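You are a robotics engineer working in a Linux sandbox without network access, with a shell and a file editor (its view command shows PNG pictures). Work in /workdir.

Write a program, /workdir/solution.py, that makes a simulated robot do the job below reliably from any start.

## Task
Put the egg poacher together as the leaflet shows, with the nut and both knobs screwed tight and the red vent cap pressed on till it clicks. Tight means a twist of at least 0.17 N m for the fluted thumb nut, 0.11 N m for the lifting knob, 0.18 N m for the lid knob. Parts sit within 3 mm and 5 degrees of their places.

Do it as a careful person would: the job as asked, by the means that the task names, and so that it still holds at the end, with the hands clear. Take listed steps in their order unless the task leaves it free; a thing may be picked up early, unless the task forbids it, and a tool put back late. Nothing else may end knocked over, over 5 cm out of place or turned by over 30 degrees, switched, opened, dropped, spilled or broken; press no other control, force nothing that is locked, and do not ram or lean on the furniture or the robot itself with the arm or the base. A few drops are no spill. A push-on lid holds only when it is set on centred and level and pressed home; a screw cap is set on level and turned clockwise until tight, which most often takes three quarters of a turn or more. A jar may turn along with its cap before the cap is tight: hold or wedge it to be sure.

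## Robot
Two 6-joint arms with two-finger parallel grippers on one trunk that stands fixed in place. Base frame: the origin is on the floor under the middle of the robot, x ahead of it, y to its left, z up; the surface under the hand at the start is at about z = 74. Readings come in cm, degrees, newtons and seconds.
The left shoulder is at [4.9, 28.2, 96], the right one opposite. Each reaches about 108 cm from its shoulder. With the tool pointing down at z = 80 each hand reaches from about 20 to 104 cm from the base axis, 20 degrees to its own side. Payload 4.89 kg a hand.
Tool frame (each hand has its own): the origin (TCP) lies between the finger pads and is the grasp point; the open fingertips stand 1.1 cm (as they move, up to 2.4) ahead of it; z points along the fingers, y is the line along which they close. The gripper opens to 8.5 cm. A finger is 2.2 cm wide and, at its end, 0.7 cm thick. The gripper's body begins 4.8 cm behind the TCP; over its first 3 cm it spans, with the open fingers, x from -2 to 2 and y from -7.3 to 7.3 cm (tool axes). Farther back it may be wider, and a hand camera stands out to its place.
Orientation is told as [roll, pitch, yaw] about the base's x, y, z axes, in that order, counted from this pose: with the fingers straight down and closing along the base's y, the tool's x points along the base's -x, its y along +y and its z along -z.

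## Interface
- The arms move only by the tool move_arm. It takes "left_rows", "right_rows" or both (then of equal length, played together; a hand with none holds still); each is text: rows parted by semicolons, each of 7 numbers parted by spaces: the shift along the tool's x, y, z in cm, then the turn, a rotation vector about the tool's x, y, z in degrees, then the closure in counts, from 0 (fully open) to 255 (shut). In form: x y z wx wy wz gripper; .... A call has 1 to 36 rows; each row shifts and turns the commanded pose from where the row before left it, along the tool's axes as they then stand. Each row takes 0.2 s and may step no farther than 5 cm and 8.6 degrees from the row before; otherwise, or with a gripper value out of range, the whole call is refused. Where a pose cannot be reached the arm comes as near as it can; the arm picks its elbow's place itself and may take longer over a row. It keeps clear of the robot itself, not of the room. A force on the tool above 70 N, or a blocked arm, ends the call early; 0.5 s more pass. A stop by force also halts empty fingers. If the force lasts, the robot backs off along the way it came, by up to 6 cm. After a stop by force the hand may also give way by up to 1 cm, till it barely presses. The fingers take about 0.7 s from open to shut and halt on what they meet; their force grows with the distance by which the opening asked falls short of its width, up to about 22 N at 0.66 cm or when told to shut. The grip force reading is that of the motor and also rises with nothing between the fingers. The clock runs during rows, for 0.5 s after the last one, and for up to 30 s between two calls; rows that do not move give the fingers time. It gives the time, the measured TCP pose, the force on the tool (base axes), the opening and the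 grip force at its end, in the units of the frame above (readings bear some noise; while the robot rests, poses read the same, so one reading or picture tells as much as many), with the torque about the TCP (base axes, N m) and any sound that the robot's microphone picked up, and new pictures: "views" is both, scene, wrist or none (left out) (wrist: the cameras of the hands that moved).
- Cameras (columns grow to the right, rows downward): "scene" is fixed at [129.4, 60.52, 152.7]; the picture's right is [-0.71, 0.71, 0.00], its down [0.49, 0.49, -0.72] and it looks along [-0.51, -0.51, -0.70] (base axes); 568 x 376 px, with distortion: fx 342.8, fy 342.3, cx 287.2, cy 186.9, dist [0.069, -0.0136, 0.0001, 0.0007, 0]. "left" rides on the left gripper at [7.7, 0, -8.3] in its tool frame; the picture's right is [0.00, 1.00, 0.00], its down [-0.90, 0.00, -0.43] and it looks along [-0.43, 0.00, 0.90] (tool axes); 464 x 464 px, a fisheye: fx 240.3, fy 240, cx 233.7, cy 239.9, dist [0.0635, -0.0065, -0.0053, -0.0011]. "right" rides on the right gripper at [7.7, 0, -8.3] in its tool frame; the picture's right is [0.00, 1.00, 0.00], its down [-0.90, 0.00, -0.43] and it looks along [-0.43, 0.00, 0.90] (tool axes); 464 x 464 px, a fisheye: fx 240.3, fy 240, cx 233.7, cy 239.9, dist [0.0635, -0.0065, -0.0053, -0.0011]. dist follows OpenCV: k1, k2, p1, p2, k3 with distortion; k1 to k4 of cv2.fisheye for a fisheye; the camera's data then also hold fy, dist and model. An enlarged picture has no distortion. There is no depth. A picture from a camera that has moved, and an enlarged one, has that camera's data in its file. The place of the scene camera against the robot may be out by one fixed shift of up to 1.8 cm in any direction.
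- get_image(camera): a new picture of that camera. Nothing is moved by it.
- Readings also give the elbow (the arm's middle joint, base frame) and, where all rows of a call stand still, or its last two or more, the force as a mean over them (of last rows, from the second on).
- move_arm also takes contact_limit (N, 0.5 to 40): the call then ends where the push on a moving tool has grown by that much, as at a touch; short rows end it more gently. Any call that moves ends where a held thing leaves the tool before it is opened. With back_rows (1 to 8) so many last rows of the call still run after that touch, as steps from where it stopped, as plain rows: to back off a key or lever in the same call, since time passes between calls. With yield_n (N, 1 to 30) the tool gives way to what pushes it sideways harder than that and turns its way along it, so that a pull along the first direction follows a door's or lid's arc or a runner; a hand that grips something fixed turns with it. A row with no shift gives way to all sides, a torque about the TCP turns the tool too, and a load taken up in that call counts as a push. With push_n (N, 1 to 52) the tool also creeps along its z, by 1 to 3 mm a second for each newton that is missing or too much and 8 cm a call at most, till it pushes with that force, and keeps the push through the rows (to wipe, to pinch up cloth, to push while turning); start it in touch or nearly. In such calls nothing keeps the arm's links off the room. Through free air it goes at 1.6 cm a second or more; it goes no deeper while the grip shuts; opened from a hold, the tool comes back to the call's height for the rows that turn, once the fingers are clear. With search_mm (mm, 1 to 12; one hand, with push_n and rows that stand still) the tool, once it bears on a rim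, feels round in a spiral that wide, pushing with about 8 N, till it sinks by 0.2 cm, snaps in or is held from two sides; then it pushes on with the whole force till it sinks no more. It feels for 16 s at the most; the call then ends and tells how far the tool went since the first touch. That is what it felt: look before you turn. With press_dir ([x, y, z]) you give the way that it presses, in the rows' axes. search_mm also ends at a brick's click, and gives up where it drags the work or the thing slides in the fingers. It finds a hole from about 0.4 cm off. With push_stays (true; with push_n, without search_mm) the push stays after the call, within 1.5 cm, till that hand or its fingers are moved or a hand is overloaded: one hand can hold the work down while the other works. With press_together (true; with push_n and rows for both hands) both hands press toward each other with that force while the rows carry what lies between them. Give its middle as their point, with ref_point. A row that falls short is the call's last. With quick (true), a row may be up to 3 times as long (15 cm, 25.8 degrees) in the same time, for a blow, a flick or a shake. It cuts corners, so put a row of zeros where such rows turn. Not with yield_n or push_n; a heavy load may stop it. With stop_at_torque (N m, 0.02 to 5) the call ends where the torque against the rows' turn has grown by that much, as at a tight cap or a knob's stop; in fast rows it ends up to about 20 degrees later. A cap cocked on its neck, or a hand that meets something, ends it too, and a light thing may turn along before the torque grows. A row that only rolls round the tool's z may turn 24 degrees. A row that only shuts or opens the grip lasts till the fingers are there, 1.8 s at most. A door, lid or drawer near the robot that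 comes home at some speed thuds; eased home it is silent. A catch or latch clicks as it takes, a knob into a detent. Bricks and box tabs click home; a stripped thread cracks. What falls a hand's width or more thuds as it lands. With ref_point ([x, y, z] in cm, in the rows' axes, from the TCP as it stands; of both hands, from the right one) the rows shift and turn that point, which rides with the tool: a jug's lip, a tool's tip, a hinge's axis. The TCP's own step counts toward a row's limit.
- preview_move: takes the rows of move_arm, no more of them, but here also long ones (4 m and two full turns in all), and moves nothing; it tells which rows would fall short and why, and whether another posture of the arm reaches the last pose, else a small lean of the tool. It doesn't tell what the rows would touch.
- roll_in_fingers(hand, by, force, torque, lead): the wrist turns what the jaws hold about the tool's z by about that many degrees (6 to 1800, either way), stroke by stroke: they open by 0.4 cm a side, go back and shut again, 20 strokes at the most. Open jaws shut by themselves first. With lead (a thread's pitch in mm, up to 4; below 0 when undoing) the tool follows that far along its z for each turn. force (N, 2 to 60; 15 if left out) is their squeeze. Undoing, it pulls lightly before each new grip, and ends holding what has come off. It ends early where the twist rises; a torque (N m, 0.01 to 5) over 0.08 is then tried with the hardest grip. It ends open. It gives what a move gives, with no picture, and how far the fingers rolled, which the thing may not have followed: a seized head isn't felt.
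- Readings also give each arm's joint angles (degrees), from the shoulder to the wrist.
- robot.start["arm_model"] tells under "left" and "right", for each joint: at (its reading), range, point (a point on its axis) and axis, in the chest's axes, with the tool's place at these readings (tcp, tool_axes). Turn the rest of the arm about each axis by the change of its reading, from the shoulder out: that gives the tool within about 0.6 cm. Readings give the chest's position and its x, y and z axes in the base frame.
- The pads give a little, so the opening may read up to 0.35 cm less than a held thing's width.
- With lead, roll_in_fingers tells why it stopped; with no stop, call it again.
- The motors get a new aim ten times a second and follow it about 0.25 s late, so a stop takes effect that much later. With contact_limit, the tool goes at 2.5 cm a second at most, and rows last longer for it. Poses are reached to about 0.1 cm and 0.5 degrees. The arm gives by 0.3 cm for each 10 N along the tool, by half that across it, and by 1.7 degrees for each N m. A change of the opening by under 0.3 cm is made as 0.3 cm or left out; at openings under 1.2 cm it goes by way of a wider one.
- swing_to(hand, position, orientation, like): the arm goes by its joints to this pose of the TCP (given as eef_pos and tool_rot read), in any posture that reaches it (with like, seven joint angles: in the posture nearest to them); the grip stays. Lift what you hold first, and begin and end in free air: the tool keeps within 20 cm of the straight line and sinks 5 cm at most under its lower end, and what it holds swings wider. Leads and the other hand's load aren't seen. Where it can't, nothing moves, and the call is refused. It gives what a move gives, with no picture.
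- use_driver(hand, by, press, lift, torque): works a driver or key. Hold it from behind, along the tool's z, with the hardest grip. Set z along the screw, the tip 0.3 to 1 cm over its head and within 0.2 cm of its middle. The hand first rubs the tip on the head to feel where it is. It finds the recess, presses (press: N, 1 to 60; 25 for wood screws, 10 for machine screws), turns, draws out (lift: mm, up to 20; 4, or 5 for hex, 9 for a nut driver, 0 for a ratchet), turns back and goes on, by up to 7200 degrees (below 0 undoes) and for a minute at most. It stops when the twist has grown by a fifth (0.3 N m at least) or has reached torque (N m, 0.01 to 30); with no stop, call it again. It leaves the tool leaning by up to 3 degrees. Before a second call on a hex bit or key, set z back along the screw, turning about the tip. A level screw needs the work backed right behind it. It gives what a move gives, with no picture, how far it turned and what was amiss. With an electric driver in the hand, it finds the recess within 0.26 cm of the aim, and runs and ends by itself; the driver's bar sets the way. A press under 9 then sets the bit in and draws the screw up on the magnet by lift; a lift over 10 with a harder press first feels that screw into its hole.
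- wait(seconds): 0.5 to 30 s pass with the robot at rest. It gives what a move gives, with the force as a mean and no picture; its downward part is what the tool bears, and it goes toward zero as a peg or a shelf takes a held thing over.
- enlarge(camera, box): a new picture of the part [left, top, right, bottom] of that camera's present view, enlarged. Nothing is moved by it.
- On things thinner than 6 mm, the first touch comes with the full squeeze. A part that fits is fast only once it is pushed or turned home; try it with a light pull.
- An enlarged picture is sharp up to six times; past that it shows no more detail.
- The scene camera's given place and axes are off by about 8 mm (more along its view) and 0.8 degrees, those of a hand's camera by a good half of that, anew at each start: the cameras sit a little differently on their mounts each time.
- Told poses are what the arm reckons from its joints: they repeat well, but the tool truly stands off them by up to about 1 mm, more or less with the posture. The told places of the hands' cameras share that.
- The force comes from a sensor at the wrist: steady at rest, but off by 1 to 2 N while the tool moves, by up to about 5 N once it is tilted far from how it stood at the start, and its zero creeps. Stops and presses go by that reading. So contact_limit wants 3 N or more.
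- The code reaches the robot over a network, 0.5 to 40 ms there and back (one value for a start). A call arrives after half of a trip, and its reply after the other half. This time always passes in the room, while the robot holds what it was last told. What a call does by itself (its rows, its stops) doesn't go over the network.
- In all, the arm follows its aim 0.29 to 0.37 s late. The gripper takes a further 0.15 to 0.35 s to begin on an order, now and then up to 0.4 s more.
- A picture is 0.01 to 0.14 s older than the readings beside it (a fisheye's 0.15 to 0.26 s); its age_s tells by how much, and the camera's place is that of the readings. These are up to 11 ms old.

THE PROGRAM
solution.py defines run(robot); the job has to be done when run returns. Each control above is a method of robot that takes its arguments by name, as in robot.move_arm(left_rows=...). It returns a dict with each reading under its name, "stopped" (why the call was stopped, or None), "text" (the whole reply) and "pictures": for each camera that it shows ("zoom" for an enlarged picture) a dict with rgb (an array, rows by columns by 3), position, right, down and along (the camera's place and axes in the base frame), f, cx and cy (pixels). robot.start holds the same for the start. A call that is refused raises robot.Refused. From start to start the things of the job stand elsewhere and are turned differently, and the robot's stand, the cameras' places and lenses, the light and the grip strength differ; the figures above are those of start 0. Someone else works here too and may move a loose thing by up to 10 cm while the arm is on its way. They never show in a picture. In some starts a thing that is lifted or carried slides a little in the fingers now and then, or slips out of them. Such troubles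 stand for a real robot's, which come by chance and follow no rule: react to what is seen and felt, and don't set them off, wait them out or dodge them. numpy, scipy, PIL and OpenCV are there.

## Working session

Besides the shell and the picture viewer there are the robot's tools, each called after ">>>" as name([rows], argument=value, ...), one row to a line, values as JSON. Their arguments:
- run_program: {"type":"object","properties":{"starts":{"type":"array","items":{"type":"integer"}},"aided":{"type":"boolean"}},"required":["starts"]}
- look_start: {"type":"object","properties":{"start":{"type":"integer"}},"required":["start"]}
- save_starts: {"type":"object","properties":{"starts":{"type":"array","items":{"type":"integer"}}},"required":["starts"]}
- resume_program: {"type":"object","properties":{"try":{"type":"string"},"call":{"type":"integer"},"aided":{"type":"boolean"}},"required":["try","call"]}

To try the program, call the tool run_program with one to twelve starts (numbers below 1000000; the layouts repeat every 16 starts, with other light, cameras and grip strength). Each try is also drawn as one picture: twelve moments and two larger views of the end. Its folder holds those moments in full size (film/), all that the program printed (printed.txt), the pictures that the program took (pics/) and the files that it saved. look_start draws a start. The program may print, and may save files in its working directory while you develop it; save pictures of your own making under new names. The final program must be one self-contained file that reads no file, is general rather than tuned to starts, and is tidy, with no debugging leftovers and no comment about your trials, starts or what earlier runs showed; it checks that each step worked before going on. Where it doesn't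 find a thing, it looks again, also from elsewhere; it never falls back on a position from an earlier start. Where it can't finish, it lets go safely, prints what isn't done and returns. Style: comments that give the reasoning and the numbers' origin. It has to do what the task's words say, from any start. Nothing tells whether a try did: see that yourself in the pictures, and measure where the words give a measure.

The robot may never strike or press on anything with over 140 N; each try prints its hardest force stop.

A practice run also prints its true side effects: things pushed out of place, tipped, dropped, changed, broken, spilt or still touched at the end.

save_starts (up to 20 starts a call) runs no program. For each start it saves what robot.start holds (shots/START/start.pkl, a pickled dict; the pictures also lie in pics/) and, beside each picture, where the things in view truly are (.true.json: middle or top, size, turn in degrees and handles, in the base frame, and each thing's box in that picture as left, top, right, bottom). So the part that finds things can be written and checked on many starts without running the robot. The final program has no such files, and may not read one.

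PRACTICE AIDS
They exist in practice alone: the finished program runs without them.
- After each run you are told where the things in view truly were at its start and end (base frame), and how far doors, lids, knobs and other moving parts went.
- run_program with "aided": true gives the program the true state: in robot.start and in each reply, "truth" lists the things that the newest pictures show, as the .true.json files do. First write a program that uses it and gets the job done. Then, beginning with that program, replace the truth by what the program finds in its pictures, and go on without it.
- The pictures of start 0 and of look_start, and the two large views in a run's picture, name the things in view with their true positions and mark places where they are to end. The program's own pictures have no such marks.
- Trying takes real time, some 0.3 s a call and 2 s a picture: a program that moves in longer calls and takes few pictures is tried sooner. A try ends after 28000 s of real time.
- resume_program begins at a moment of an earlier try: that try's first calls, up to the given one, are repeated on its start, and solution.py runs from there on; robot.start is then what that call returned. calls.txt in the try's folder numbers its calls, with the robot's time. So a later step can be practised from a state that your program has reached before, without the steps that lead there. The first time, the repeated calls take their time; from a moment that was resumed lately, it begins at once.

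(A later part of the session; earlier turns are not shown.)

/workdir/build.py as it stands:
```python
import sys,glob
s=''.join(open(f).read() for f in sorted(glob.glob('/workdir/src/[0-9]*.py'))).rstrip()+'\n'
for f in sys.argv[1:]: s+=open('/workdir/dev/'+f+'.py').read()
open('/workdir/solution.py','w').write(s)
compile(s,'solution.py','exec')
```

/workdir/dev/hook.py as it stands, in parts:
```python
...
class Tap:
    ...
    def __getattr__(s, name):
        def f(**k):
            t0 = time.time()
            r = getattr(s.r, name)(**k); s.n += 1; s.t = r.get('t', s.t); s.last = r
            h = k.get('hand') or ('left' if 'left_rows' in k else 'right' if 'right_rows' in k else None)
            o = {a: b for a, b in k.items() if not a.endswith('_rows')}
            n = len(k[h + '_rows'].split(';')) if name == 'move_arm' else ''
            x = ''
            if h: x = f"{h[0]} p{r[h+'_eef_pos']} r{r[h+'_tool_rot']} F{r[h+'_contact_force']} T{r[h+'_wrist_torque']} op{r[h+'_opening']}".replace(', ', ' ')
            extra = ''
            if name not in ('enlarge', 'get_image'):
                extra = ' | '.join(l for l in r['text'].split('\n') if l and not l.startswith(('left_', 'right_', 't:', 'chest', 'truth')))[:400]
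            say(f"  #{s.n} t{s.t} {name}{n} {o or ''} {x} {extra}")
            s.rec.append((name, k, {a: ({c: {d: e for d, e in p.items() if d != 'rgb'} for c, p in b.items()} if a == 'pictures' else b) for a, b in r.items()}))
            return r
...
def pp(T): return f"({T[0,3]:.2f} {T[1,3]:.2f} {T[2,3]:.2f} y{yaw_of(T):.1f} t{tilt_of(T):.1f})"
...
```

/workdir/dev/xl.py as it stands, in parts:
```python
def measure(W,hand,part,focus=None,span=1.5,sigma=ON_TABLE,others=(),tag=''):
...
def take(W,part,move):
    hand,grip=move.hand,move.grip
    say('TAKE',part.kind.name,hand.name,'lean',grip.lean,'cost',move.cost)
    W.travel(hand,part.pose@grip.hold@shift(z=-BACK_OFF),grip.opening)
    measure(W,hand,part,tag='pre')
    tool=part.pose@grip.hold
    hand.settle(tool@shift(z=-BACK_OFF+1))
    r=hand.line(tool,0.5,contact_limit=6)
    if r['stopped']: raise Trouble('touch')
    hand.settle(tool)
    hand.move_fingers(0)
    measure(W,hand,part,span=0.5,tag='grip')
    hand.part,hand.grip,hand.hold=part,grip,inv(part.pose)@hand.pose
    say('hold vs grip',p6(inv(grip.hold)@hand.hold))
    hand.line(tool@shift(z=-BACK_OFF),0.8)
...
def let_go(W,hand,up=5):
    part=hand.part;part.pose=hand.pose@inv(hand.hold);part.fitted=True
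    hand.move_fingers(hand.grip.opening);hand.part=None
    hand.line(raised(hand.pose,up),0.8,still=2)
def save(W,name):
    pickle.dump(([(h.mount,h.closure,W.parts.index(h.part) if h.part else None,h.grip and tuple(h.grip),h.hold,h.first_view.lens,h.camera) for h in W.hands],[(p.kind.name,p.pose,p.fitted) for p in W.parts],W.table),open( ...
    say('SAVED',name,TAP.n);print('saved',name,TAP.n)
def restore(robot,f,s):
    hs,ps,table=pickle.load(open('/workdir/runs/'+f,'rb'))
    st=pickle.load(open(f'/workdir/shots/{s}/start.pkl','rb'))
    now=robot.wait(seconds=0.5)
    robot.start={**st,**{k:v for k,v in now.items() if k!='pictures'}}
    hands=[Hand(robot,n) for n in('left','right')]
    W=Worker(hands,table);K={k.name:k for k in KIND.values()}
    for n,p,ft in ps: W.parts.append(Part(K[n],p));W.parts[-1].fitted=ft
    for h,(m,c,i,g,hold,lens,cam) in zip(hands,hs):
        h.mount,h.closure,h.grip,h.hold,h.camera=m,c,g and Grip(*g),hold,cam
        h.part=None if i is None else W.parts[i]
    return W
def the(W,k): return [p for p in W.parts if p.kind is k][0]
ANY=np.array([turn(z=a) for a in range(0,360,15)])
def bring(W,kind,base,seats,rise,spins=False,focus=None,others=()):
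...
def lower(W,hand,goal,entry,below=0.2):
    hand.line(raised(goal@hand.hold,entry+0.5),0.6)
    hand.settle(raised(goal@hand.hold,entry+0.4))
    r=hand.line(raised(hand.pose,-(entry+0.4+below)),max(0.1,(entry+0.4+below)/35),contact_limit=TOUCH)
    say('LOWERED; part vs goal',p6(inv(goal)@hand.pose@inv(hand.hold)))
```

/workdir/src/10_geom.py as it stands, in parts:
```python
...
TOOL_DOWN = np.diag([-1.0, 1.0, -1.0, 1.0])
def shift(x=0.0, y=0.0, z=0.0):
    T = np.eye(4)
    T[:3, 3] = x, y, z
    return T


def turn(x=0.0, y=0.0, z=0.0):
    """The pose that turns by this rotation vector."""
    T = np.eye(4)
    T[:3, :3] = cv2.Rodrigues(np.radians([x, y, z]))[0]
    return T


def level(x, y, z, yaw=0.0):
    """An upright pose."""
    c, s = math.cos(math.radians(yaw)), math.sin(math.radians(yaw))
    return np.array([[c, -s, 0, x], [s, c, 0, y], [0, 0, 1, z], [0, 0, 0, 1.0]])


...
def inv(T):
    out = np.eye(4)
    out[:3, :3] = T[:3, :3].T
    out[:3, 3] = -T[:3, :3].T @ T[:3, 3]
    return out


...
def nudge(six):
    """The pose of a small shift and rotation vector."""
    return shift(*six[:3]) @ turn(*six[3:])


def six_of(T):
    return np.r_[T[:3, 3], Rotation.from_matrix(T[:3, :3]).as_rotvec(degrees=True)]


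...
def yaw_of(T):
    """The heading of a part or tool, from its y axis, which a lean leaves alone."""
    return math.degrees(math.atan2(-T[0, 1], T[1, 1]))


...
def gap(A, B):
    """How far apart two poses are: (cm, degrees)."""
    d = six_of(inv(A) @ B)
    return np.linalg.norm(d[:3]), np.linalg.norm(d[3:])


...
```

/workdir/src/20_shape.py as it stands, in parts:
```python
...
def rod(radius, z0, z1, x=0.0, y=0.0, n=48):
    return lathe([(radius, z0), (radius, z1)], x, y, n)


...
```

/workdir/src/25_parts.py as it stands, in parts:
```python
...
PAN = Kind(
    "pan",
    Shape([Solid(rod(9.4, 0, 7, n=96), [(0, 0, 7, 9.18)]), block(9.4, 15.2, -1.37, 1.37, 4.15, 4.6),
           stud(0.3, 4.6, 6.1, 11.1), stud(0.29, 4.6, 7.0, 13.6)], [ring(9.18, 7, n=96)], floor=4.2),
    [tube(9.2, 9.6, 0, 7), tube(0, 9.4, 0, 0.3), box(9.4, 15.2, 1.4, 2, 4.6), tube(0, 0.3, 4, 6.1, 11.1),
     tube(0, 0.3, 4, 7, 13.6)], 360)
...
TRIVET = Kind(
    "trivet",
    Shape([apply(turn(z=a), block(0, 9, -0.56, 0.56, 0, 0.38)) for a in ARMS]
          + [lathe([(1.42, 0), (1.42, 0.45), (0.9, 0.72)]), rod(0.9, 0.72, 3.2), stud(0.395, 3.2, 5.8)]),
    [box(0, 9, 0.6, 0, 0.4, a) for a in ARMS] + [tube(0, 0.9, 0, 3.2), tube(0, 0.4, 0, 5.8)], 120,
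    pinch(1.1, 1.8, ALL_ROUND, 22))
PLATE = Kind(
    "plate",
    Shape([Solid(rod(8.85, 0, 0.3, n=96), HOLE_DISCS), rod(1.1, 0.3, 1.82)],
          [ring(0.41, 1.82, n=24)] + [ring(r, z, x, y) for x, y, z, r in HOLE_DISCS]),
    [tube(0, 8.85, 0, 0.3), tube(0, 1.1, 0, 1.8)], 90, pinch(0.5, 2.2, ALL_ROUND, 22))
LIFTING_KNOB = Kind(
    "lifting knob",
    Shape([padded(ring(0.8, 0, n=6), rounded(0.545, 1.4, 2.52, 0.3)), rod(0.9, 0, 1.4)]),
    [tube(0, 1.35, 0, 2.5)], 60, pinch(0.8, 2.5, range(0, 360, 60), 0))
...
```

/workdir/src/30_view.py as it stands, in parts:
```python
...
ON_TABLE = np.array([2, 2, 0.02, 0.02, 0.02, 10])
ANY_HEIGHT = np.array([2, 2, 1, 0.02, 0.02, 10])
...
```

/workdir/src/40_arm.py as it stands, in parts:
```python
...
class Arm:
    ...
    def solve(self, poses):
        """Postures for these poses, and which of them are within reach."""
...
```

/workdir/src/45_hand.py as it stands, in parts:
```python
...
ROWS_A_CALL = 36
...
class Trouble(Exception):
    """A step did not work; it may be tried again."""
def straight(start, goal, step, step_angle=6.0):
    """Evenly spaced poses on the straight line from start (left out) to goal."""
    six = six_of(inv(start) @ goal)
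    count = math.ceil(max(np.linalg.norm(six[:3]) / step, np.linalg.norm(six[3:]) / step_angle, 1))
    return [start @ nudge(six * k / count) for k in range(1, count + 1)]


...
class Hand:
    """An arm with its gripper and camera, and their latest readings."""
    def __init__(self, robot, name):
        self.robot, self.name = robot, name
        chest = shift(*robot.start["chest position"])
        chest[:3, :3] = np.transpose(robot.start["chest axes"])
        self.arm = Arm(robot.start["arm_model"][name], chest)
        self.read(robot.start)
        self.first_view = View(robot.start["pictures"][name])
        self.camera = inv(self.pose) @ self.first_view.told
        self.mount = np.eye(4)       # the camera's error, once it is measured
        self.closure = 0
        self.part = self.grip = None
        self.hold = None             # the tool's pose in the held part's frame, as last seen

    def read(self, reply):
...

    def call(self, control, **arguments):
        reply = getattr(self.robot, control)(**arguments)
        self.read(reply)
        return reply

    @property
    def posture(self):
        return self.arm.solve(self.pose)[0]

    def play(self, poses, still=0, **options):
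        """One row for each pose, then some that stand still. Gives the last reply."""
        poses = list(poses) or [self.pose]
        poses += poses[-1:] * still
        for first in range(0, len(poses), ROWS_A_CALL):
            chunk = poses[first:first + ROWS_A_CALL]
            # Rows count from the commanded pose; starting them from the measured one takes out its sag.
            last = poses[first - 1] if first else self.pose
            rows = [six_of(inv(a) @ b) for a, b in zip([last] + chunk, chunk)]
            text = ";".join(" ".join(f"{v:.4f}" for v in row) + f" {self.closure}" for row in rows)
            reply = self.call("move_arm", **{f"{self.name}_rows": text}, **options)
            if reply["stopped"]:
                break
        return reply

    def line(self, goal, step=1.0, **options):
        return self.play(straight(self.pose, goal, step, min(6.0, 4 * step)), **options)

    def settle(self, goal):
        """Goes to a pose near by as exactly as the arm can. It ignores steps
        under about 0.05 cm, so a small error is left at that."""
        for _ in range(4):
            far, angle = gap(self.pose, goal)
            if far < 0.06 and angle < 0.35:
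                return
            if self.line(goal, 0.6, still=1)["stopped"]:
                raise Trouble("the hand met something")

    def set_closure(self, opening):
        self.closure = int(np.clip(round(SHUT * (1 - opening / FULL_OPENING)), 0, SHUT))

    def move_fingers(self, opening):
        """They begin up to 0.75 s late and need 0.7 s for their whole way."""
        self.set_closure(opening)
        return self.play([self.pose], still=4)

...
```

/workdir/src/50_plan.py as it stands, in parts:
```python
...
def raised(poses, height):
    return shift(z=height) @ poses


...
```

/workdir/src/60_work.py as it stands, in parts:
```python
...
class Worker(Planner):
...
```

```bash
cd /workdir; cat dev/e3.py | head -40; cut -c1-200 runs/005_start0/printed.txt | head -50; cat dev/e4.py;  cut -c1-200 runs/006_start0/printed.txt | head -60
```

```text
def run(robot):
    b=Bot(robot)
    T={}
    for t in robot.start['truth']: T.setdefault(t['name'],t)
    def shots(h,P,rad,views):
        for yaw,pitch,dist in views:
            b.look(h,P,yaw,dist,pitch)
            zoom_at(b,h,P,rad)
    def up(h):
        p,R=b.pose(h); b.go(h,[p[0],p[1],105],down(rpy_of(R)[2]))
    V=[(0,25.5,26),(0,-35,30)]
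    shots('left',[73.6,17.3,75.2],2,[(-90,25.5,24),(-90,-35,30)]);up('left')
    shots('left',[71.9,24.3,74.8],2,[(-90,25.5,24),(-90,-35,30)]);up('left')
    shots('left',[75.7,37.6,76.4],4.5,[(-90,25.5,26),(-90,-35,30)]);up('left')
    shots('left',[54.4,38.7,76.9],10,[(0,25.5,30),(0,-35,32)]);up('left')
    shots('left',[99.6,29.5,74.8],10,[(0,0,30),(0,-35,32)]);up('left')
    shots('left',[100.4,10.5,75.2],2,[(0,-15,26),(0,-35,30)]);up('left')
    shots('left',[78.6,10,80],4,[(-90,25.5,24),(-40,-40,28)]);up('left')
    b.go('left',[60,40,110],down(0))
    shots('right',[54.9,-39.3,74.9],10,[(0,25.5,30),(0,-35,32)]);up('right')
    shots('right',[68.6,-19.4,74.6],3.5,[(90,25.5,24),(90,-35,30)]);up('right')
    shots('right',[81.4,-26.5,75.5],3,[(0,25.5,24),(0,-35,30)]);up('right')
    shots('right',[97.4,-27.1,77],11,[(0,0,32),(0,-40,34)]);up('right')
left go [73.6  13.91 88.4 ] [  0.   25.5 -90. ] -> [73.62 13.95 88.37] [-0.1, 25.5, -89.9] F [-0.3, 0.1, -1.2] T [0.02, -0.06, 0.03] op 8.52 j [19.7, 45.3, 0.0, 65.7, 101.8, 113.8, -68.2] None t 3.1
left go [73.6  32.34 87.61] [ -0. -35. -90.] -> [73.62 32.33 87.69] [0.1, -35.0, -90.3] F [0.5, 0.2, 1.4] T [0.15, 0.08, -0.06] op 8.52 j [-15.0, 34.4, 0.0, 89.3, 113.4, 56.4, -108.3] None t 5.5
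left go [ 73.62  32.33 105.  ] [  0.    0.  -90.3] -> [ 73.58  32.35 104.93] [-0.1, 0.0, -90.0] F [0.1, 0.2, -0.5] T [-0.04, 0.04, -0.01] op 8.52 j [-3.2, 25.2, 0.0, 72.5, 97.7, 90.0, -93.2] None t 7.
left go [71.9  20.91 88.  ] [  0.   25.5 -90. ] -> [71.87 20.9  88.09] [0.0, 25.7, -90.1] F [-0.1, 0.1, -1.1] T [0.01, 0.0, 0.05] op 8.52 j [15.1, 39.3, 0.0, 77.6, 109.9, 114.8, -73.5] None t 9.1
left go [71.9  39.34 87.21] [ -0. -35. -90.] -> [71.98 39.37 87.15] [0.3, -35.2, -90.6] F [0.8, 0.5, 1.6] T [0.13, 0.11, -0.11] op 8.52 j [-21.3, 33.6, 0.0, 90.6, 109.7, 57.5, -116.0] None t 11.4
left go [ 71.98  39.37 105.  ] [  0.    0.  -90.6] -> [ 71.97  39.34 104.93] [-0.1, -0.2, -90.2] F [-0.3, -0.3, -0.4] T [0.03, -0.03, -0.02] op 8.52 j [-9.5, 22.1, 0.0, 77.0, 99.0, 89.8, -99.7] None t
left go [75.7  34.21 91.6 ] [  0.   25.5 -90. ] -> [75.72 34.2  91.59] [-0.1, 25.8, -90.0] F [-0.8, 0.0, -1.0] T [0.01, -0.1, -0.05] op 8.52 j [4.0, 36.5, 0.0, 78.3, 112.7, 115.7, -85.5] None t 14.8
left go [75.7  52.64 88.81] [ -0. -35. -90.] -> [75.81 52.71 88.71] [0.1, -35.1, -90.5] F [0.7, 0.8, 1.4] T [0.07, 0.11, -0.09] op 8.52 j [-29.8, 40.8, 0.0, 73.7, 95.2, 60.2, -125.5] None t 17.1
left go [ 75.81  52.71 105.  ] [  0.    0.  -90.5] -> [ 75.8   52.68 105.04] [0.1, -0.2, -90.3] F [0.1, 0.3, -0.3] T [-0.06, 0.03, -0.01] op 8.52 j [-19.7, 28.6, 0.0, 67.4, 96.0, 89.8, -110.0] None t 
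left go [57.8 38.7 96.1] [ 0.  25.5  0. ] -> [57.74 38.78 96.16] [0.0, 25.8, 0.1] F [-0.2, 0.4, -0.1] T [-0.07, 0.01, 0.04] op 8.52 j [-9.5, 20.8, 0.0, 89.3, 84.6, 94.1, -8.4] None t 21.9
left go [37.62 38.7  90.3 ] [  0. -35.   0.] -> [40.07 38.71 90.95] [-0.1, -27.8, 0.1] F [0.7, 0.6, -0.3] T [-0.05, 0.05, -0.08] op 8.52 j [-27.4, -28.7, 0.0, 158.6, 154.9, 77.6, -24.6] None t 24.5
left go [ 40.07  38.71 105.  ] [0.  0.  0.1] -> [ 40.01  38.67 105.03] [0.3, -0.3, 0.0] F [-0.8, 0.5, 0.2] T [-0.1, -0.09, -0.03] op 8.52 j [-17.4, -24.3, 0.0, 122.5, 98.5, 90.2, -17.4] None t 26.0
left go [94.4  29.5  93.59] [0. 0. 0.] -> [94.33 29.49 93.27] [-0.2, 0.4, 0.0] F [-0.3, 0.2, -0.1] T [-0.05, -0.02, -0.03] op 8.52 j [-0.6, 68.8, 0.0, 12.1, 80.5, 89.8, -0.6] None t 30.0
left go [82.82 29.5  88.2 ] [  0. -35.   0.] -> [82.85 29.48 88.21] [0.3, -35.2, -0.2] F [0.6, 0.2, -0.5] T [-0.01, 0.02, -0.04] op 8.52 j [-0.7, 38.2, 0.0, 95.6, 169.0, 89.7, -0.8] None t 31.9
left go [ 82.85  29.48 105.  ] [ 0.   0.  -0.2] -> [ 82.87  29.57 105.01] [-0.3, -0.1, -0.1] F [-0.3, 0.0, 0.1] T [-0.01, -0.02, 0.0] op 8.52 j [-0.8, 40.2, 0.0, 48.6, 89.0, 89.7, -0.9] None t 33.6
left go [93.11 10.5  88.96] [  0. -15.   0.] -> [92.98 10.42 88.87] [0.2, -14.7, 0.0] F [0.3, -0.3, 0.6] T [0.03, 0.06, 0.0] op 8.52 j [12.5, 61.7, 0.0, 37.7, 113.7, 93.4, 12.1] None t 35.6
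left go [85.36 10.5  87.61] [  0. -35.   0.] -> [85.4  10.62 87.62] [-0.3, -35.2, 0.1] F [0.9, -0.1, -0.3] T [0.04, 0.09, -0.05] op 8.52 j [14.9, 47.4, 0.0, 78.5, 160.3, 98.3, 12.3] None t 37.0
left go [ 85.4   10.62 105.  ] [0.  0.  0.1] -> [ 85.41  10.55 104.97] [0.1, 0.0, -0.1] F [-0.1, 0.4, 0.0] T [-0.08, 0.0, 0.0] op 8.52 j [12.6, 61.7, 0.0, 8.8, 70.5, 90.1, 12.6] None t 39.0
left go [78.6   6.61 93.2 ] [  0.   25.5 -90. ] -> [78.63  6.66 93.18] [-0.1, 25.6, -89.8] F [-0.4, 0.0, -1.0] T [0.04, -0.04, 0.01] op 8.52 j [23.2, 57.7, 0.0, 35.0, 81.8, 113.3, -64.3] None t 42.1
left go [67.69 19.15 90.22] [  0. -40. -40.] -> [67.71 19.14 90.25] [0.1, -40.1, -40.3] F [1.1, 0.5, 1.2] T [0.03, 0.23, -0.18] op 8.52 j [-0.6, 24.5, 0.0, 118.5, 175.6, 65.2, -33.5] None t 45.1
left go [ 67.71  19.14 105.  ] [  0.    0.  -40.3] -> [ 67.72  19.06 104.98] [-0.1, 0.0, -40.1] F [0.1, 0.2, -0.4] T [-0.04, 0.04, -0.02] op 8.52 j [8.6, 21.8, 0.0, 77.4, 99.1, 89.9, -31.4] None t 47.
left go [ 60.  40. 110.] [0. 0. 0.] -> [ 60.01  40.1  110.01] [-0.1, 0.2, -0.1] F [-0.2, -0.1, -0.3] T [0.02, -0.01, 0.0] op 8.52 j [-12.4, 4.7, 0.0, 91.3, 95.8, 89.9, -12.4] None t 49.1
right go [ 58.3 -39.3  94.1] [ 0.  25.5  0. ] -> [ 58.29 -39.35  94.15] [0.0, 25.7, 0.0] F [0.0, -1.1, -0.4] T [0.14, 0.02, -0.02] op 8.52 j [-9.9, 22.4, 0.0, 90.3, 87.3, 94.2, -9.0] None t 50.8
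right go [ 38.12 -39.3   88.3 ] [  0. -35.   0.] -> [ 40.99 -39.21  89.05] [0.1, -26.8, 0.0] F [-0.3, 1.0, 0.4] T [-0.09, 0.01, -0.09] op 8.52 j [-27.1, -20.8, 0.0, 158.9, 162.2, 78.1, -24.5] None t 5
right go [ 40.99 -39.21 105.  ] [0. 0. 0.] -> [ 41.02 -39.17 104.96] [-0.1, 0.0, -0.1] F [-0.4, 0.2, -0.6] T [-0.01, -0.06, -0.02] op 8.52 j [-17.7, -22.5, 0.0, 121.4, 99.0, 90.1, -17.6] None t 54.6
right go [ 68.6  -16.01  87.8 ] [-0.  25.5 90. ] -> [ 68.6  -15.99  87.77] [0.3, 25.7, 89.9] F [-0.2, -0.5, -0.7] T [-0.01, -0.05, -0.02] op 8.52 j [19.5, 38.8, 0.0, 78.4, 107.6, 114.0, -68.2] None t 
right go [ 68.6  -34.44  87.01] [  0. -35.  90.] -> [ 68.62 -34.5   86.9 ] [-0.4, -35.1, 90.6] F [-0.9, 0.1, -0.3] T [0.06, -0.06, -0.01] op 8.52 j [-18.1, 29.4, 0.0, 98.7, 115.9, 56.8, -112.3] None t
right go [ 68.62 -34.5  105.  ] [ 0.   0.  90.6] -> [ 68.7  -34.52 105.01] [0.1, -0.4, 90.6] F [-0.5, 0.1, -0.3] T [-0.02, -0.07, -0.03] op 8.52 j [-5.6, 18.1, 0.0, 82.4, 100.3, 89.6, -96.2] None t 61
right go [ 84.79 -26.5   88.7 ] [ 0.  25.5  0. ] -> [ 84.09 -26.95  90.47] [0.6, 23.6, 3.6] F [-0.4, -1.1, -0.8] T [0.13, 0.01, -0.04] op 8.52 j [1.3, 73.4, 0.0, 4.1, 53.9, 90.3, -2.1] stopped in row 
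right go [ 66.36 -26.5   87.91] [  0. -35.   0.] -> [ 66.39 -26.52  87.89] [-0.2, -35.0, 0.0] F [-0.4, 1.1, 0.5] T [-0.11, 0.0, -0.14] op 8.52 j [2.6, 24.2, 0.0, 122.5, 181.7, 91.7, 2.1] None t 67.7
right go [ 66.39 -26.52 105.  ] [0. 0. 0.] -> [ 66.4  -26.56 104.96] [0.1, 0.0, -0.1] F [-0.4, 0.3, 0.0] T [-0.05, -0.05, -0.01] op 8.52 j [1.9, 16.9, 0.0, 84.1, 101.1, 89.9, 2.0] None t 69.4
right go [ 91.34 -27.1   97.6 ] [0. 0. 0.] -> [ 91.37 -26.99  97.65] [0.1, 0.1, -0.1] F [-1.0, 0.0, -0.4] T [-0.01, -0.14, -0.02] op 8.52 j [1.0, 59.8, 0.0, 23.6, 83.3, 89.9, 1.1] None t 71.5
right go [ 77.7  -27.1   89.71] [  0. -40.   0.] -> [ 77.62 -27.23  89.73] [-0.1, -40.0, 0.3] F [-0.3, 1.6, 0.7] T [-0.17, 0.02, -0.19] op 8.52 j [1.4, 33.1, 0.0, 106.2, 179.3, 90.8, 0.8] None t 73.4
right go [ 77.62 -27.23 105.  ] [0.  0.  0.3] -> [ 77.64 -27.22 104.96] [0.0, 0.1, 0.3] F [0.0, -0.4, -0.6] T [0.05, 0.0, -0.02] op 8.52 j [1.1, 32.5, 0.0, 61.4, 93.8, 90.0, 0.8] None t 75.4
def run(robot):
    b=Bot(robot)
    def show(tag,h='left'): print(tag,b.st[h+'_eef_pos'],b.st[h+'_tool_rot'],b.st[h+'_opening'],b.st[h+'_grip_force'],b.st[h+'_contact_force'],b.st[h+'_wrist_torque'],b.st['t'])
    def raw(rows,h='left',**k): 
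        r=b.call('move_arm',**{h+'_rows':rows},**k); show(rows[:40],h); return r
    b.go('left',[66,40,98],down(20))
    r=raw('0 0 0 0 0 0 0'); print(r['text'])
    for i in range(2): raw('0 0 0 0 0 0 0')
    b.call('wait',seconds=1);show('wait')
    for i in range(4): raw('0.03 0 0 0 0 0 0;0 0 0 0 0 0 0')
    for i in range(3): raw('0 0.1 0 0 0 0 0;0 0 0 0 0 0 0')
    for i in range(3): raw('0 0 0 0 0 0.3 0;0 0 0 0 0 0 0')
    for i in range(4):
        raw('3 0 0 0 0 5 0;0 0 0 0 0 0 0');raw('-3 0 0 0 0 -5 0;0 0 0 0 0 0 0')
    b.call('get_image',camera='left')
    for g in (40,80,120,160,190,220,240,255,190,120,0):
        raw(f'0 0 0 0 0 0 {g}',**({'views':'wrist'} if g in(80,190,255) else {}))
    print(b.r.preview_move(left_rows='-50 0 0 0 0 0 0')['text'])
    r=b.r.preview_move(left_rows='-5 0 0 0 0 0 0');print(r)
left go [66. 40. 98.] [ 0.  0. 20.] -> [66.01 40.05 97.96] [0.1, 0.1, 20.0] F [0.4, -0.4, 0.1] T [0.04, 0.05, 0.0] op 8.52 j [-11.0, 16.6, 0.0, 95.1, 111.7, 90.1, 9.0] None t 1.7
0 0 0 0 0 0 0 [66.01, 40.02, 97.98] [0.2, 0.0, 20.0] 8.52 0.1 [-0.1, -0.3, 0.4] [0.03, -0.03, 0.02] 2.6
t: 2.6
left_eef_pos: [66.01, 40.02, 97.98]
left_tool_rot: [0.2, 0.0, 20.0]
left_contact_force: [-0.1, -0.3, 0.4]
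left_mean force: [0.04, -0.28, 0.36]
left_wrist_torque: [0.03, -0.03, 0.02]
left_opening: 8.52
left_grip_force: 0.1
left_joint angles: [-10.9, 16.6, 0.0, 95.2, 111.8, 90.2, 9.1]
left_elbow: [18.09, 43.59, 136.7]
right_eef_pos: [67.57, -36.45, 102.49]
right_tool_rot: [-0.2, 0.0, 0.0]
right_contact_force: [-0.3, -0.4, 0.0]
right_mean force: [-0.25, -0.06, -0.17]
right_wrist_torque: [0.05, -0.04, -0.01]
right_opening: 8.52
right_grip_force: 0.2
right_joint angles: [-7.3, 17.0, 0.0, 87.7, 104.7, 90.2, -7.3]
right_elbow: [18.4, -42.91, 136.61]
left joints allow a turn about the tool's z of: [180.0, -160.0]
chest position: [0.0, 0.02, 96.01]
chest axes: [[1.0, 0.0, 0.0], [0.0, 1.0, 0.0], [0.0, 0.0, 1.0]]
0 0 0 0 0 0 0 [66.01, 40.02, 97.97] [0.2, 0.0, 20.0] 8.52 0.0 [0.1, -0.4, 0.4] [0.05, 0.01, 0.01] 3.5
0 0 0 0 0 0 0 [66.01, 40.02, 97.98] [0.2, 0.0, 20.0] 8.52 0.1 [0.1, -0.4, 0.3] [0.06, 0.01, 0.01] 4.4
wait [66.01, 40.02, 97.97] [0.2, 0.0, 20.0] 8.52 0.0 [0.1, -0.3, 0.4] [0.03, 0.0, 0.01] 5.9
0.03 0 0 0 0 0 0;0 0 0 0 0 0 0 [66.01, 40.02, 97.97] [0.2, 0.0, 20.0] 8.52 0.0 [-0.2, -0.3, 0.5] [0.03, -0.02, 0.02] 7.0
0.03 0 0 0 0 0 0;0 0 0 0 0 0 0 [65.92, 39.94, 97.98] [0.2, 0.0, 20.0] 8.52 0.0 [0.1, 0.2, 0.3] [-0.05, 0.01, 0.01] 8.1
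0.03 0 0 0 0 0 0;0 0 0 0 0 0 0 [65.92, 39.94, 97.98] [0.2, 0.0, 20.0] 8.52 0.2 [0.1, 0.4, 0.1] [-0.07, 0.02, 0.01] 9.2
0.03 0 0 0 0 0 0;0 0 0 0 0 0 0 [65.92, 39.94, 97.98] [0.2, 0.0, 20.0] 8.52 0.0 [0.0, 0.2, 0.2] [-0.04, 0.0, 0.01] 10.2
0 0.1 0 0 0 0 0;0 0 0 0 0 0 0 [65.86, 40.04, 98.0] [0.2, 0.0, 20.0] 8.52 0.1 [-0.2, 0.1, 0.1] [-0.03, -0.02, 0.01] 11.3
0 0.1 0 0 0 0 0;0 0 0 0 0 0 0 [65.86, 40.17, 97.96] [0.2, 0.0, 20.0] 8.52 0.0 [-0.5, 0.0, 0.2] [-0.01, -0.06, 0.03] 12.4
0 0.1 0 0 0 0 0;0 0 0 0 0 0 0 [65.77, 40.26, 97.99] [0.2, 0.0, 20.0] 8.52 0.0 [-0.2, -0.3, -0.1] [0.03, -0.02, -0.01] 13.5
0 0 0 0 0 0.3 0;0 0 0 0 0 0 0 [65.77, 40.26, 97.99] [0.2, 0.0, 20.0] 8.52 0.0 [-0.4, -0.5, -0.1] [0.05, -0.05, -0.01] 14.6
0 0 0 0 0 0.3 0;0 0 0 0 0 0 0 [65.77, 40.26, 97.99] [0.2, 0.0, 19.5] 8.52 0.1 [0.0, 0.0, 0.0] [-0.01, 0.01, 0.0] 15.7
0 0 0 0 0 0.3 0;0 0 0 0 0 0 0 [65.77, 40.26, 97.99] [0.2, 0.0, 19.0] 8.52 0.0 [-0.1, -0.1, 0.1] [0.01, 0.0, 0.01] 16.8
3 0 0 0 0 5 0;0 0 0 0 0 0 0 [62.97, 39.24, 97.98] [0.2, 0.0, 14.3] 8.52 0.0 [0.0, -0.2, -0.1] [0.0, 0.01, 0.01] 17.9
-3 0 0 0 0 -5 0;0 0 0 0 0 0 0 [65.87, 39.99, 98.0] [0.2, 0.0, 19.1] 8.52 0.2 [-0.4, 0.3, -0.1] [-0.07, -0.06, 0.01] 19.0
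3 0 0 0 0 5 0;0 0 0 0 0 0 0 [63.04, 39.01, 97.98] [-0.1, 0.1, 14.1] 8.52 0.1 [0.0, 0.0, -0.3] [-0.02, 0.01, -0.01] 20.1
-3 0 0 0 0 -5 0;0 0 0 0 0 0 0 [65.91, 39.7, 97.96] [-0.1, 0.2, 19.0] 8.52 0.0 [-0.2, 0.0, -0.2] [-0.02, -0.01, 0.0] 21.1
3 0 0 0 0 5 0;0 0 0 0 0 0 0 [63.12, 38.82, 97.96] [-0.1, 0.1, 14.1] 8.52 0.1 [0.3, 0.2, 0.0] [-0.05, 0.03, 0.0] 22.2
-3 0 0 0 0 -5 0;0 0 0 0 0 0 0 [65.97, 39.49, 98.02] [-0.1, 0.1, 18.8] 8.52 0.1 [-0.6, 0.4, 0.0] [-0.09, -0.09, 0.01] 23.3
3 0 0 0 0 5 0;0 0 0 0 0 0 0 [63.18, 38.55, 97.97] [-0.1, 0.1, 14.3] 8.52 0.0 [0.4, 0.4, -0.3] [-0.04, 0.08, -0.02] 24.4
-3 0 0 0 0 -5 0;0 0 0 0 0 0 0 [66.04, 39.27, 98.01] [-0.1, 0.1, 18.9] 8.52 0.1 [-0.4, 0.0, -0.2] [-0.02, -0.05, -0.01] 25.5
0 0 0 0 0 0 40 [66.05, 39.27, 98.0] [-0.1, 0.1, 18.9] 7.24 0.0 [-0.4, -0.1, 0.0] [0.0, -0.05, -0.02] 26.8
0 0 0 0 0 0 80 [66.05, 39.27, 98.0] [-0.1, 0.1, 18.9] 5.84 0.1 [-0.5, 0.2, -0.1] [-0.03, -0.06, -0.01] 28.1
0 0 0 0 0 0 120 [66.05, 39.27, 98.0] [-0.1, 0.1, 18.9] 4.52 0.0 [-0.3, 0.1, 0.0] [-0.01, -0.04, -0.01] 29.6
0 0 0 0 0 0 160 [66.05, 39.27, 98.0] [-0.1, 0.1, 18.9] 3.24 0.0 [-0.4, 0.0, -0.2] [0.0, -0.06, -0.01] 31.1
0 0 0 0 0 0 190 [66.05, 39.27, 98.0] [-0.1, 0.1, 18.9] 2.12 0.1 [-0.4, 0.2, 0.0] [-0.03, -0.06, -0.01] 32.4
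0 0 0 0 0 0 220 [66.05, 39.27, 98.0] [-0.1, 0.1, 18.9] 1.12 0.0 [-0.2, 0.0, -0.2] [-0.01, -0.03, 0.0] 33.7
0 0 0 0 0 0 240 [66.05, 39.27, 98.0] [-0.1, 0.1, 18.9] 0.44 0.1 [-0.3, 0.0, -0.1] [-0.01, -0.04, -0.01] 34.8
0 0 0 0 0 0 255 [66.05, 39.27, 98.0] [-0.1, 0.1, 18.9] 0.0 17.8 [-0.3, 0.0, -0.1] [0.0, -0.05, 0.0] 36.1
0 0 0 0 0 0 190 [66.05, 39.27, 98.0] [-0.1, 0.1, 18.9] 2.2 0.1 [-0.1, 0.0, -0.1] [-0.01, -0.02, -0.01] 37.6
0 0 0 0 0 0 120 [66.05, 39.27, 98.0] [-0.1, 0.1, 18.9] 4.48 0.2 [-0.2, 0.0, -0.1] [-0.01, -0.03, 0.0] 39.1
0 0 0 0 0 0 0 [66.05, 39.27, 98.0] [-0.1, 0.1, 18.9] 8.48 0.1 [-0.1, 0.2, 0.0] [-0.05, -0.01, -0.01] 40.5
left hand would fall short: row 1 (row 1: joint 3 at its end (1 is at the shoulder); short by 20.2 cm and 0.0 degrees; no clear posture reaches the last pose from here)
{'stopped': None, 'text': 'every row is in reach', 'every row is in reach': '', 'truth': [{'name': 'poacher pan', 'centre': [79.6, 0.1, 77.5], 'size': [24.8, 19.2, 7.0], 'yaw': 95.0, 'tilt': 0, 'foot_
```

```bash
cd /workdir; python3 - <<'E'
s=open('src/45_hand.py').read()
old=s[s.index('    def call(self, control'):s.index('    def set_closure')]
new='''    def call(self, control, **arguments):
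        reply = getattr(self.robot, control)(**arguments)
        self.read(reply)
        # The arm lands within about 0.05 cm and 0.3 degrees of its aim, by chance;
        # chasing that would double it. A larger difference is no chance.
        off = six_of(inv(self.aim) @ self.pose)
        lost = bool(reply["stopped"]) or control != "move_arm"
        shares = [1.0 if lost or np.linalg.norm(v) > most else 0.25 for v, most in ((off[:3], 0.11), (off[3:], 0.5))]
        self.aim = self.aim @ nudge(off * np.repeat(shares, 3))
        return reply

    @property
    def posture(self):
        return self.arm.solve(self.pose)[0]

    def play(self, poses, still=0, closures=None, **options):
        """One row for each pose, then some that stand still. Gives the last reply."""
        poses = list(poses) or [self.aim]
        poses += poses[-1:] * still
        closures = closures or [self.closure] * len(poses)
        for first in range(0, len(poses), ROWS_A_CALL):
            rows = []
            for pose, closure in zip(poses[first:first + ROWS_A_CALL], closures[first:]):
                rows.append(" ".join(f"{v:.4f}" for v in six_of(inv(self.aim) @ pose)) + f" {closure}")
                self.aim = pose
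            reply = self.call("move_arm", **{f"{self.name}_rows": ";".join(rows)}, **options)
            if reply["stopped"]:
                break
        return reply

    def line(self, goal, step=1.0, **options):
        return self.play(straight(self.aim, goal, step, min(6.0, 4 * step)), **options)

    def settle(self, goal, step=0.6):
        """Goes straight to a pose near by, as exactly as the arm can."""
        for _ in range(3):
            if self.line(goal, step, still=1)["stopped"]:
                raise Trouble("the hand met something")
            far, angle = gap(self.pose, goal)
            if far < 0.11 and angle < 0.5:
                return

'''
s=s.replace(old,new).replace("        self.first_view =","        self.aim = self.pose         # the commanded pose, from which rows count\n        self.first_view =").replace("self.play([self.pose], still=4)","self.play([self.aim], still=4)")
open('src/45_hand.py','w').write(s)
s=open('dev/hook.py').read()
s=s.replace("not l.startswith(('left_',","not l.startswith(('left joints','right joints','left_',")
open('dev/hook.py','w').write(s)
s=open('dev/xl.py').read()
s=s.replace("    hand.line(raised(goal@hand.hold,entry+0.5),0.6)\n","").replace("raised(hand.pose,-(entry","raised(hand.aim,-(entry").replace("hand.line(raised(hand.pose,up)","hand.line(raised(hand.aim,up)").replace("    hand.settle(tool)\n","    if gap(hand.pose,tool)[0]>0.15: hand.settle(tool)\n")
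s=s.replace("    hands=[Hand(robot,n) for n in('left','right')]\n    W=Worker(hands,table)","    hands=[Hand(robot,n) for n in('left','right')]\n    W=Worker(hands,table)")
open('dev/xl.py','w').write(s)
E
cat > dev/x4.py <<'E'
def strokes(W,hand,axis,S,n,pitch,opened,look=None,**opt):
    q,_=hand.arm.solve(hand.pose);roll=math.degrees(q[5])
    print('roll',roll)
    a=0;depth=0;period=hand.part.kind.period or 20
    def arc(a0,a1,d0,d1):
        m=math.ceil(abs(a1-a0)/23.5)
        return [axis@turn(z=a0+(a1-a0)*i/m)@shift(z=d0+(d1-d0)*i/m) for i in range(1,m+1)]
    hi=(160-roll)//period*period
    for k in range(n):
        d1=depth+(hi-a)/360*pitch
        r=hand.play(arc(a,hi,depth,d1),stop_at_torque=0.15,**opt);depth=d1
        print(k,'z',hand.pose[2,3],'T',hand.torque,'F',hand.force,r['stopped'])
        if r['stopped']: return
        hand.move_fingers(opened)
        if look: look()
        a=hi-S
        hand.play(arc(hi,a,depth,depth))
        hand.move_fingers(0)
def run(robot):
    global TAP
    TAP=robot=Tap(robot)
    W=restore(robot,'009_start14/state_cal.pkl',14)
    pan=the(W,PAN)
    hand,trivet,seat=bring(W,TRIVET,pan,[level(0,0,.3,a) for a in(0,120,240)],8.5)
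    lower(W,hand,pan.pose@seat,6.7)
    let_go(W,hand)
    measure(W,hand,trivet,span=0.5,sigma=ANY_HEIGHT,tag='after',others=[pan])
    save(W,'trivet')
    hand,plate,seat=bring(W,PLATE,trivet,[level(0,0,3.2,a+yaw_of(pan.pose)-yaw_of(trivet.pose)) for a in(0,90,180,270)],7.5,others=[pan],focus=rod(2,0,6))
    lower(W,hand,trivet.pose@seat,3.6)
    let_go(W,hand)
    measure(W,hand,plate,span=0.5,sigma=ANY_HEIGHT,tag='after',others=[pan])
    save(W,'plate')
    hand,knob,seat=bring(W,LIFTING_KNOB,trivet,shift(0,0,5.0)@ANY,4,True,others=[pan,plate],focus=rod(2,3,6))
    lower(W,hand,trivet.pose@seat,0.8)
    save(W,'lift_touch')
    def look():
        measure(W,hand,plate,span=0.5,sigma=ON_TABLE,tag='spin',others=[pan]);print('plate',pp(plate.pose))
    axis=level(*trivet.pose[:2,3],hand.pose[2,3],yaw_of(hand.pose))@TOOL_DOWN
    strokes(W,hand,axis,300,7,0.125,3.9,look)
E
python3 build.py hook xl x4
```

```text
(no output)
```

>>> resume_program(try="009_start14", call=24)

```text
start 14: the program ran to its end; ended at 228 s after 83 calls; force stops 0; side effects: po lifter is still touched; picture: runs/012_start14/film.png
truly, at the start (base frame, cm): poacher pan middle [67.2, -4.6, 77.5], turned 91.0 degrees; pan handle middle [85.8, 1.5, 74.8], turned -77.0 degrees; three-armed trivet middle [37.7, 32.1, 76.9], turned 4.0 degrees; cup plate middle [43.9, -44.5, 74.9], turned -146.0 degrees; poaching cup middle [52.0, 6.1, 76.4], turned 169.0 degrees; poaching cup middle [52.3, 32.9, 76.4], turned -105.0 degrees; poaching cup middle [73.3, 17.3, 76.4], turned -88.0 degrees; poaching cup middle [81.1, 45.8, 76.4], turned -70.0 degrees; poacher lid middle [76.6, -38.7, 77.4], turned -168.0 degrees; finger guard middle [50.0, -6.5, 74.6], turned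 -161.0 degrees; fluted thumb nut middle [60.0, 40.8, 75.2], turned 67.0 degrees; lifting knob middle [61.1, 23.5, 75.2], turned 26.0 degrees; lid knob middle [65.3, -57.6, 75.5], turned -107.0 degrees; vent cap middle [56.0, 16.0, 74.8], turned -112.0 degrees; leaflet middle [34.3, -3.3, 87.3], turned 90.0 degrees
truly, at the end (base frame, cm): poacher pan middle [67.2, -4.5, 77.5], turned 91.0 degrees; pan handle middle [85.8, 1.5, 74.8], turned -77.0 degrees; three-armed trivet middle [68.5, -8.7, 77.4], turned -142.0 degrees; cup plate middle [67.4, -7.2, 78.6], turned 160.0 degrees; poaching cup middle [52.0, 6.1, 76.4], turned 169.0 degrees; poaching cup middle [52.3, 32.9, 76.4], turned -105.0 degrees; poaching cup middle [73.3, 17.3, 76.4], turned -88.0 degrees; poaching cup middle [81.1, 45.8, 76.4], turned -70.0 degrees; poacher lid middle [76.6, -38.7, 77.4], turned -168.0 degrees; finger guard middle [50.0, -6.5, 74.6], turned -161.0 degrees; fluted thumb nut middle [60.0, 40.8, 75.2], turned 67.0 degrees; lifting knob middle [67.3, -7.2, 80.9], turned -89.0 degrees; lid knob middle [65.3, -57.6, 75.5], turned -107.0 degrees; vent cap middle [56.0, 16.0, 74.8], turned -112.0 degrees; leaflet middle [34.3, -3.3, 87.3], turned 90.0 degrees
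saved trivet 19
saved plate 35
saved lift_touch 48
roll 1.0352741223399924
0 z 83.4 T [-0.25 -0.27  0.02] F [-1.2  0.7  0.1] None
plate (67.24 -7.25 77.62 y-84.7 t0.5)
1 z 83.33 T [-0.01 -0.03  0.01] F [-0.1  0.1 -0.5] None
plate (67.40 -7.19 77.62 y-84.8 t0.5)
2 z 83.2 T [ 0.03 -0.12  0.02] F [-1.6 -0.2  0. ] None
plate (67.40 -7.22 77.64 y-87.4 t0.5)
3 z 83.12 T [-0.07 -0.11  0.01] F [-1.6 -2.2  0.3] None
plate (67.40 -7.23 77.64 y-88.2 t0.5)
4 z 82.97 T [-0.01 -0.09  0.  ] F [-1.1  0.3  0.2] None
plate (67.33 -7.21 77.64 y-88.3 t0.5)
5 z 82.95 T [ 0.   -0.05  0.02] F [-2.8 -0.1  4.7] None
plate (67.33 -7.21 77.65 y-90.6 t0.5)
6 z 82.69 T [ 0.04 -0.07  0.02] F [-0.7  0.2  0.3] None
plate (67.28 -7.27 77.64 y-90.9 t0.5)
```

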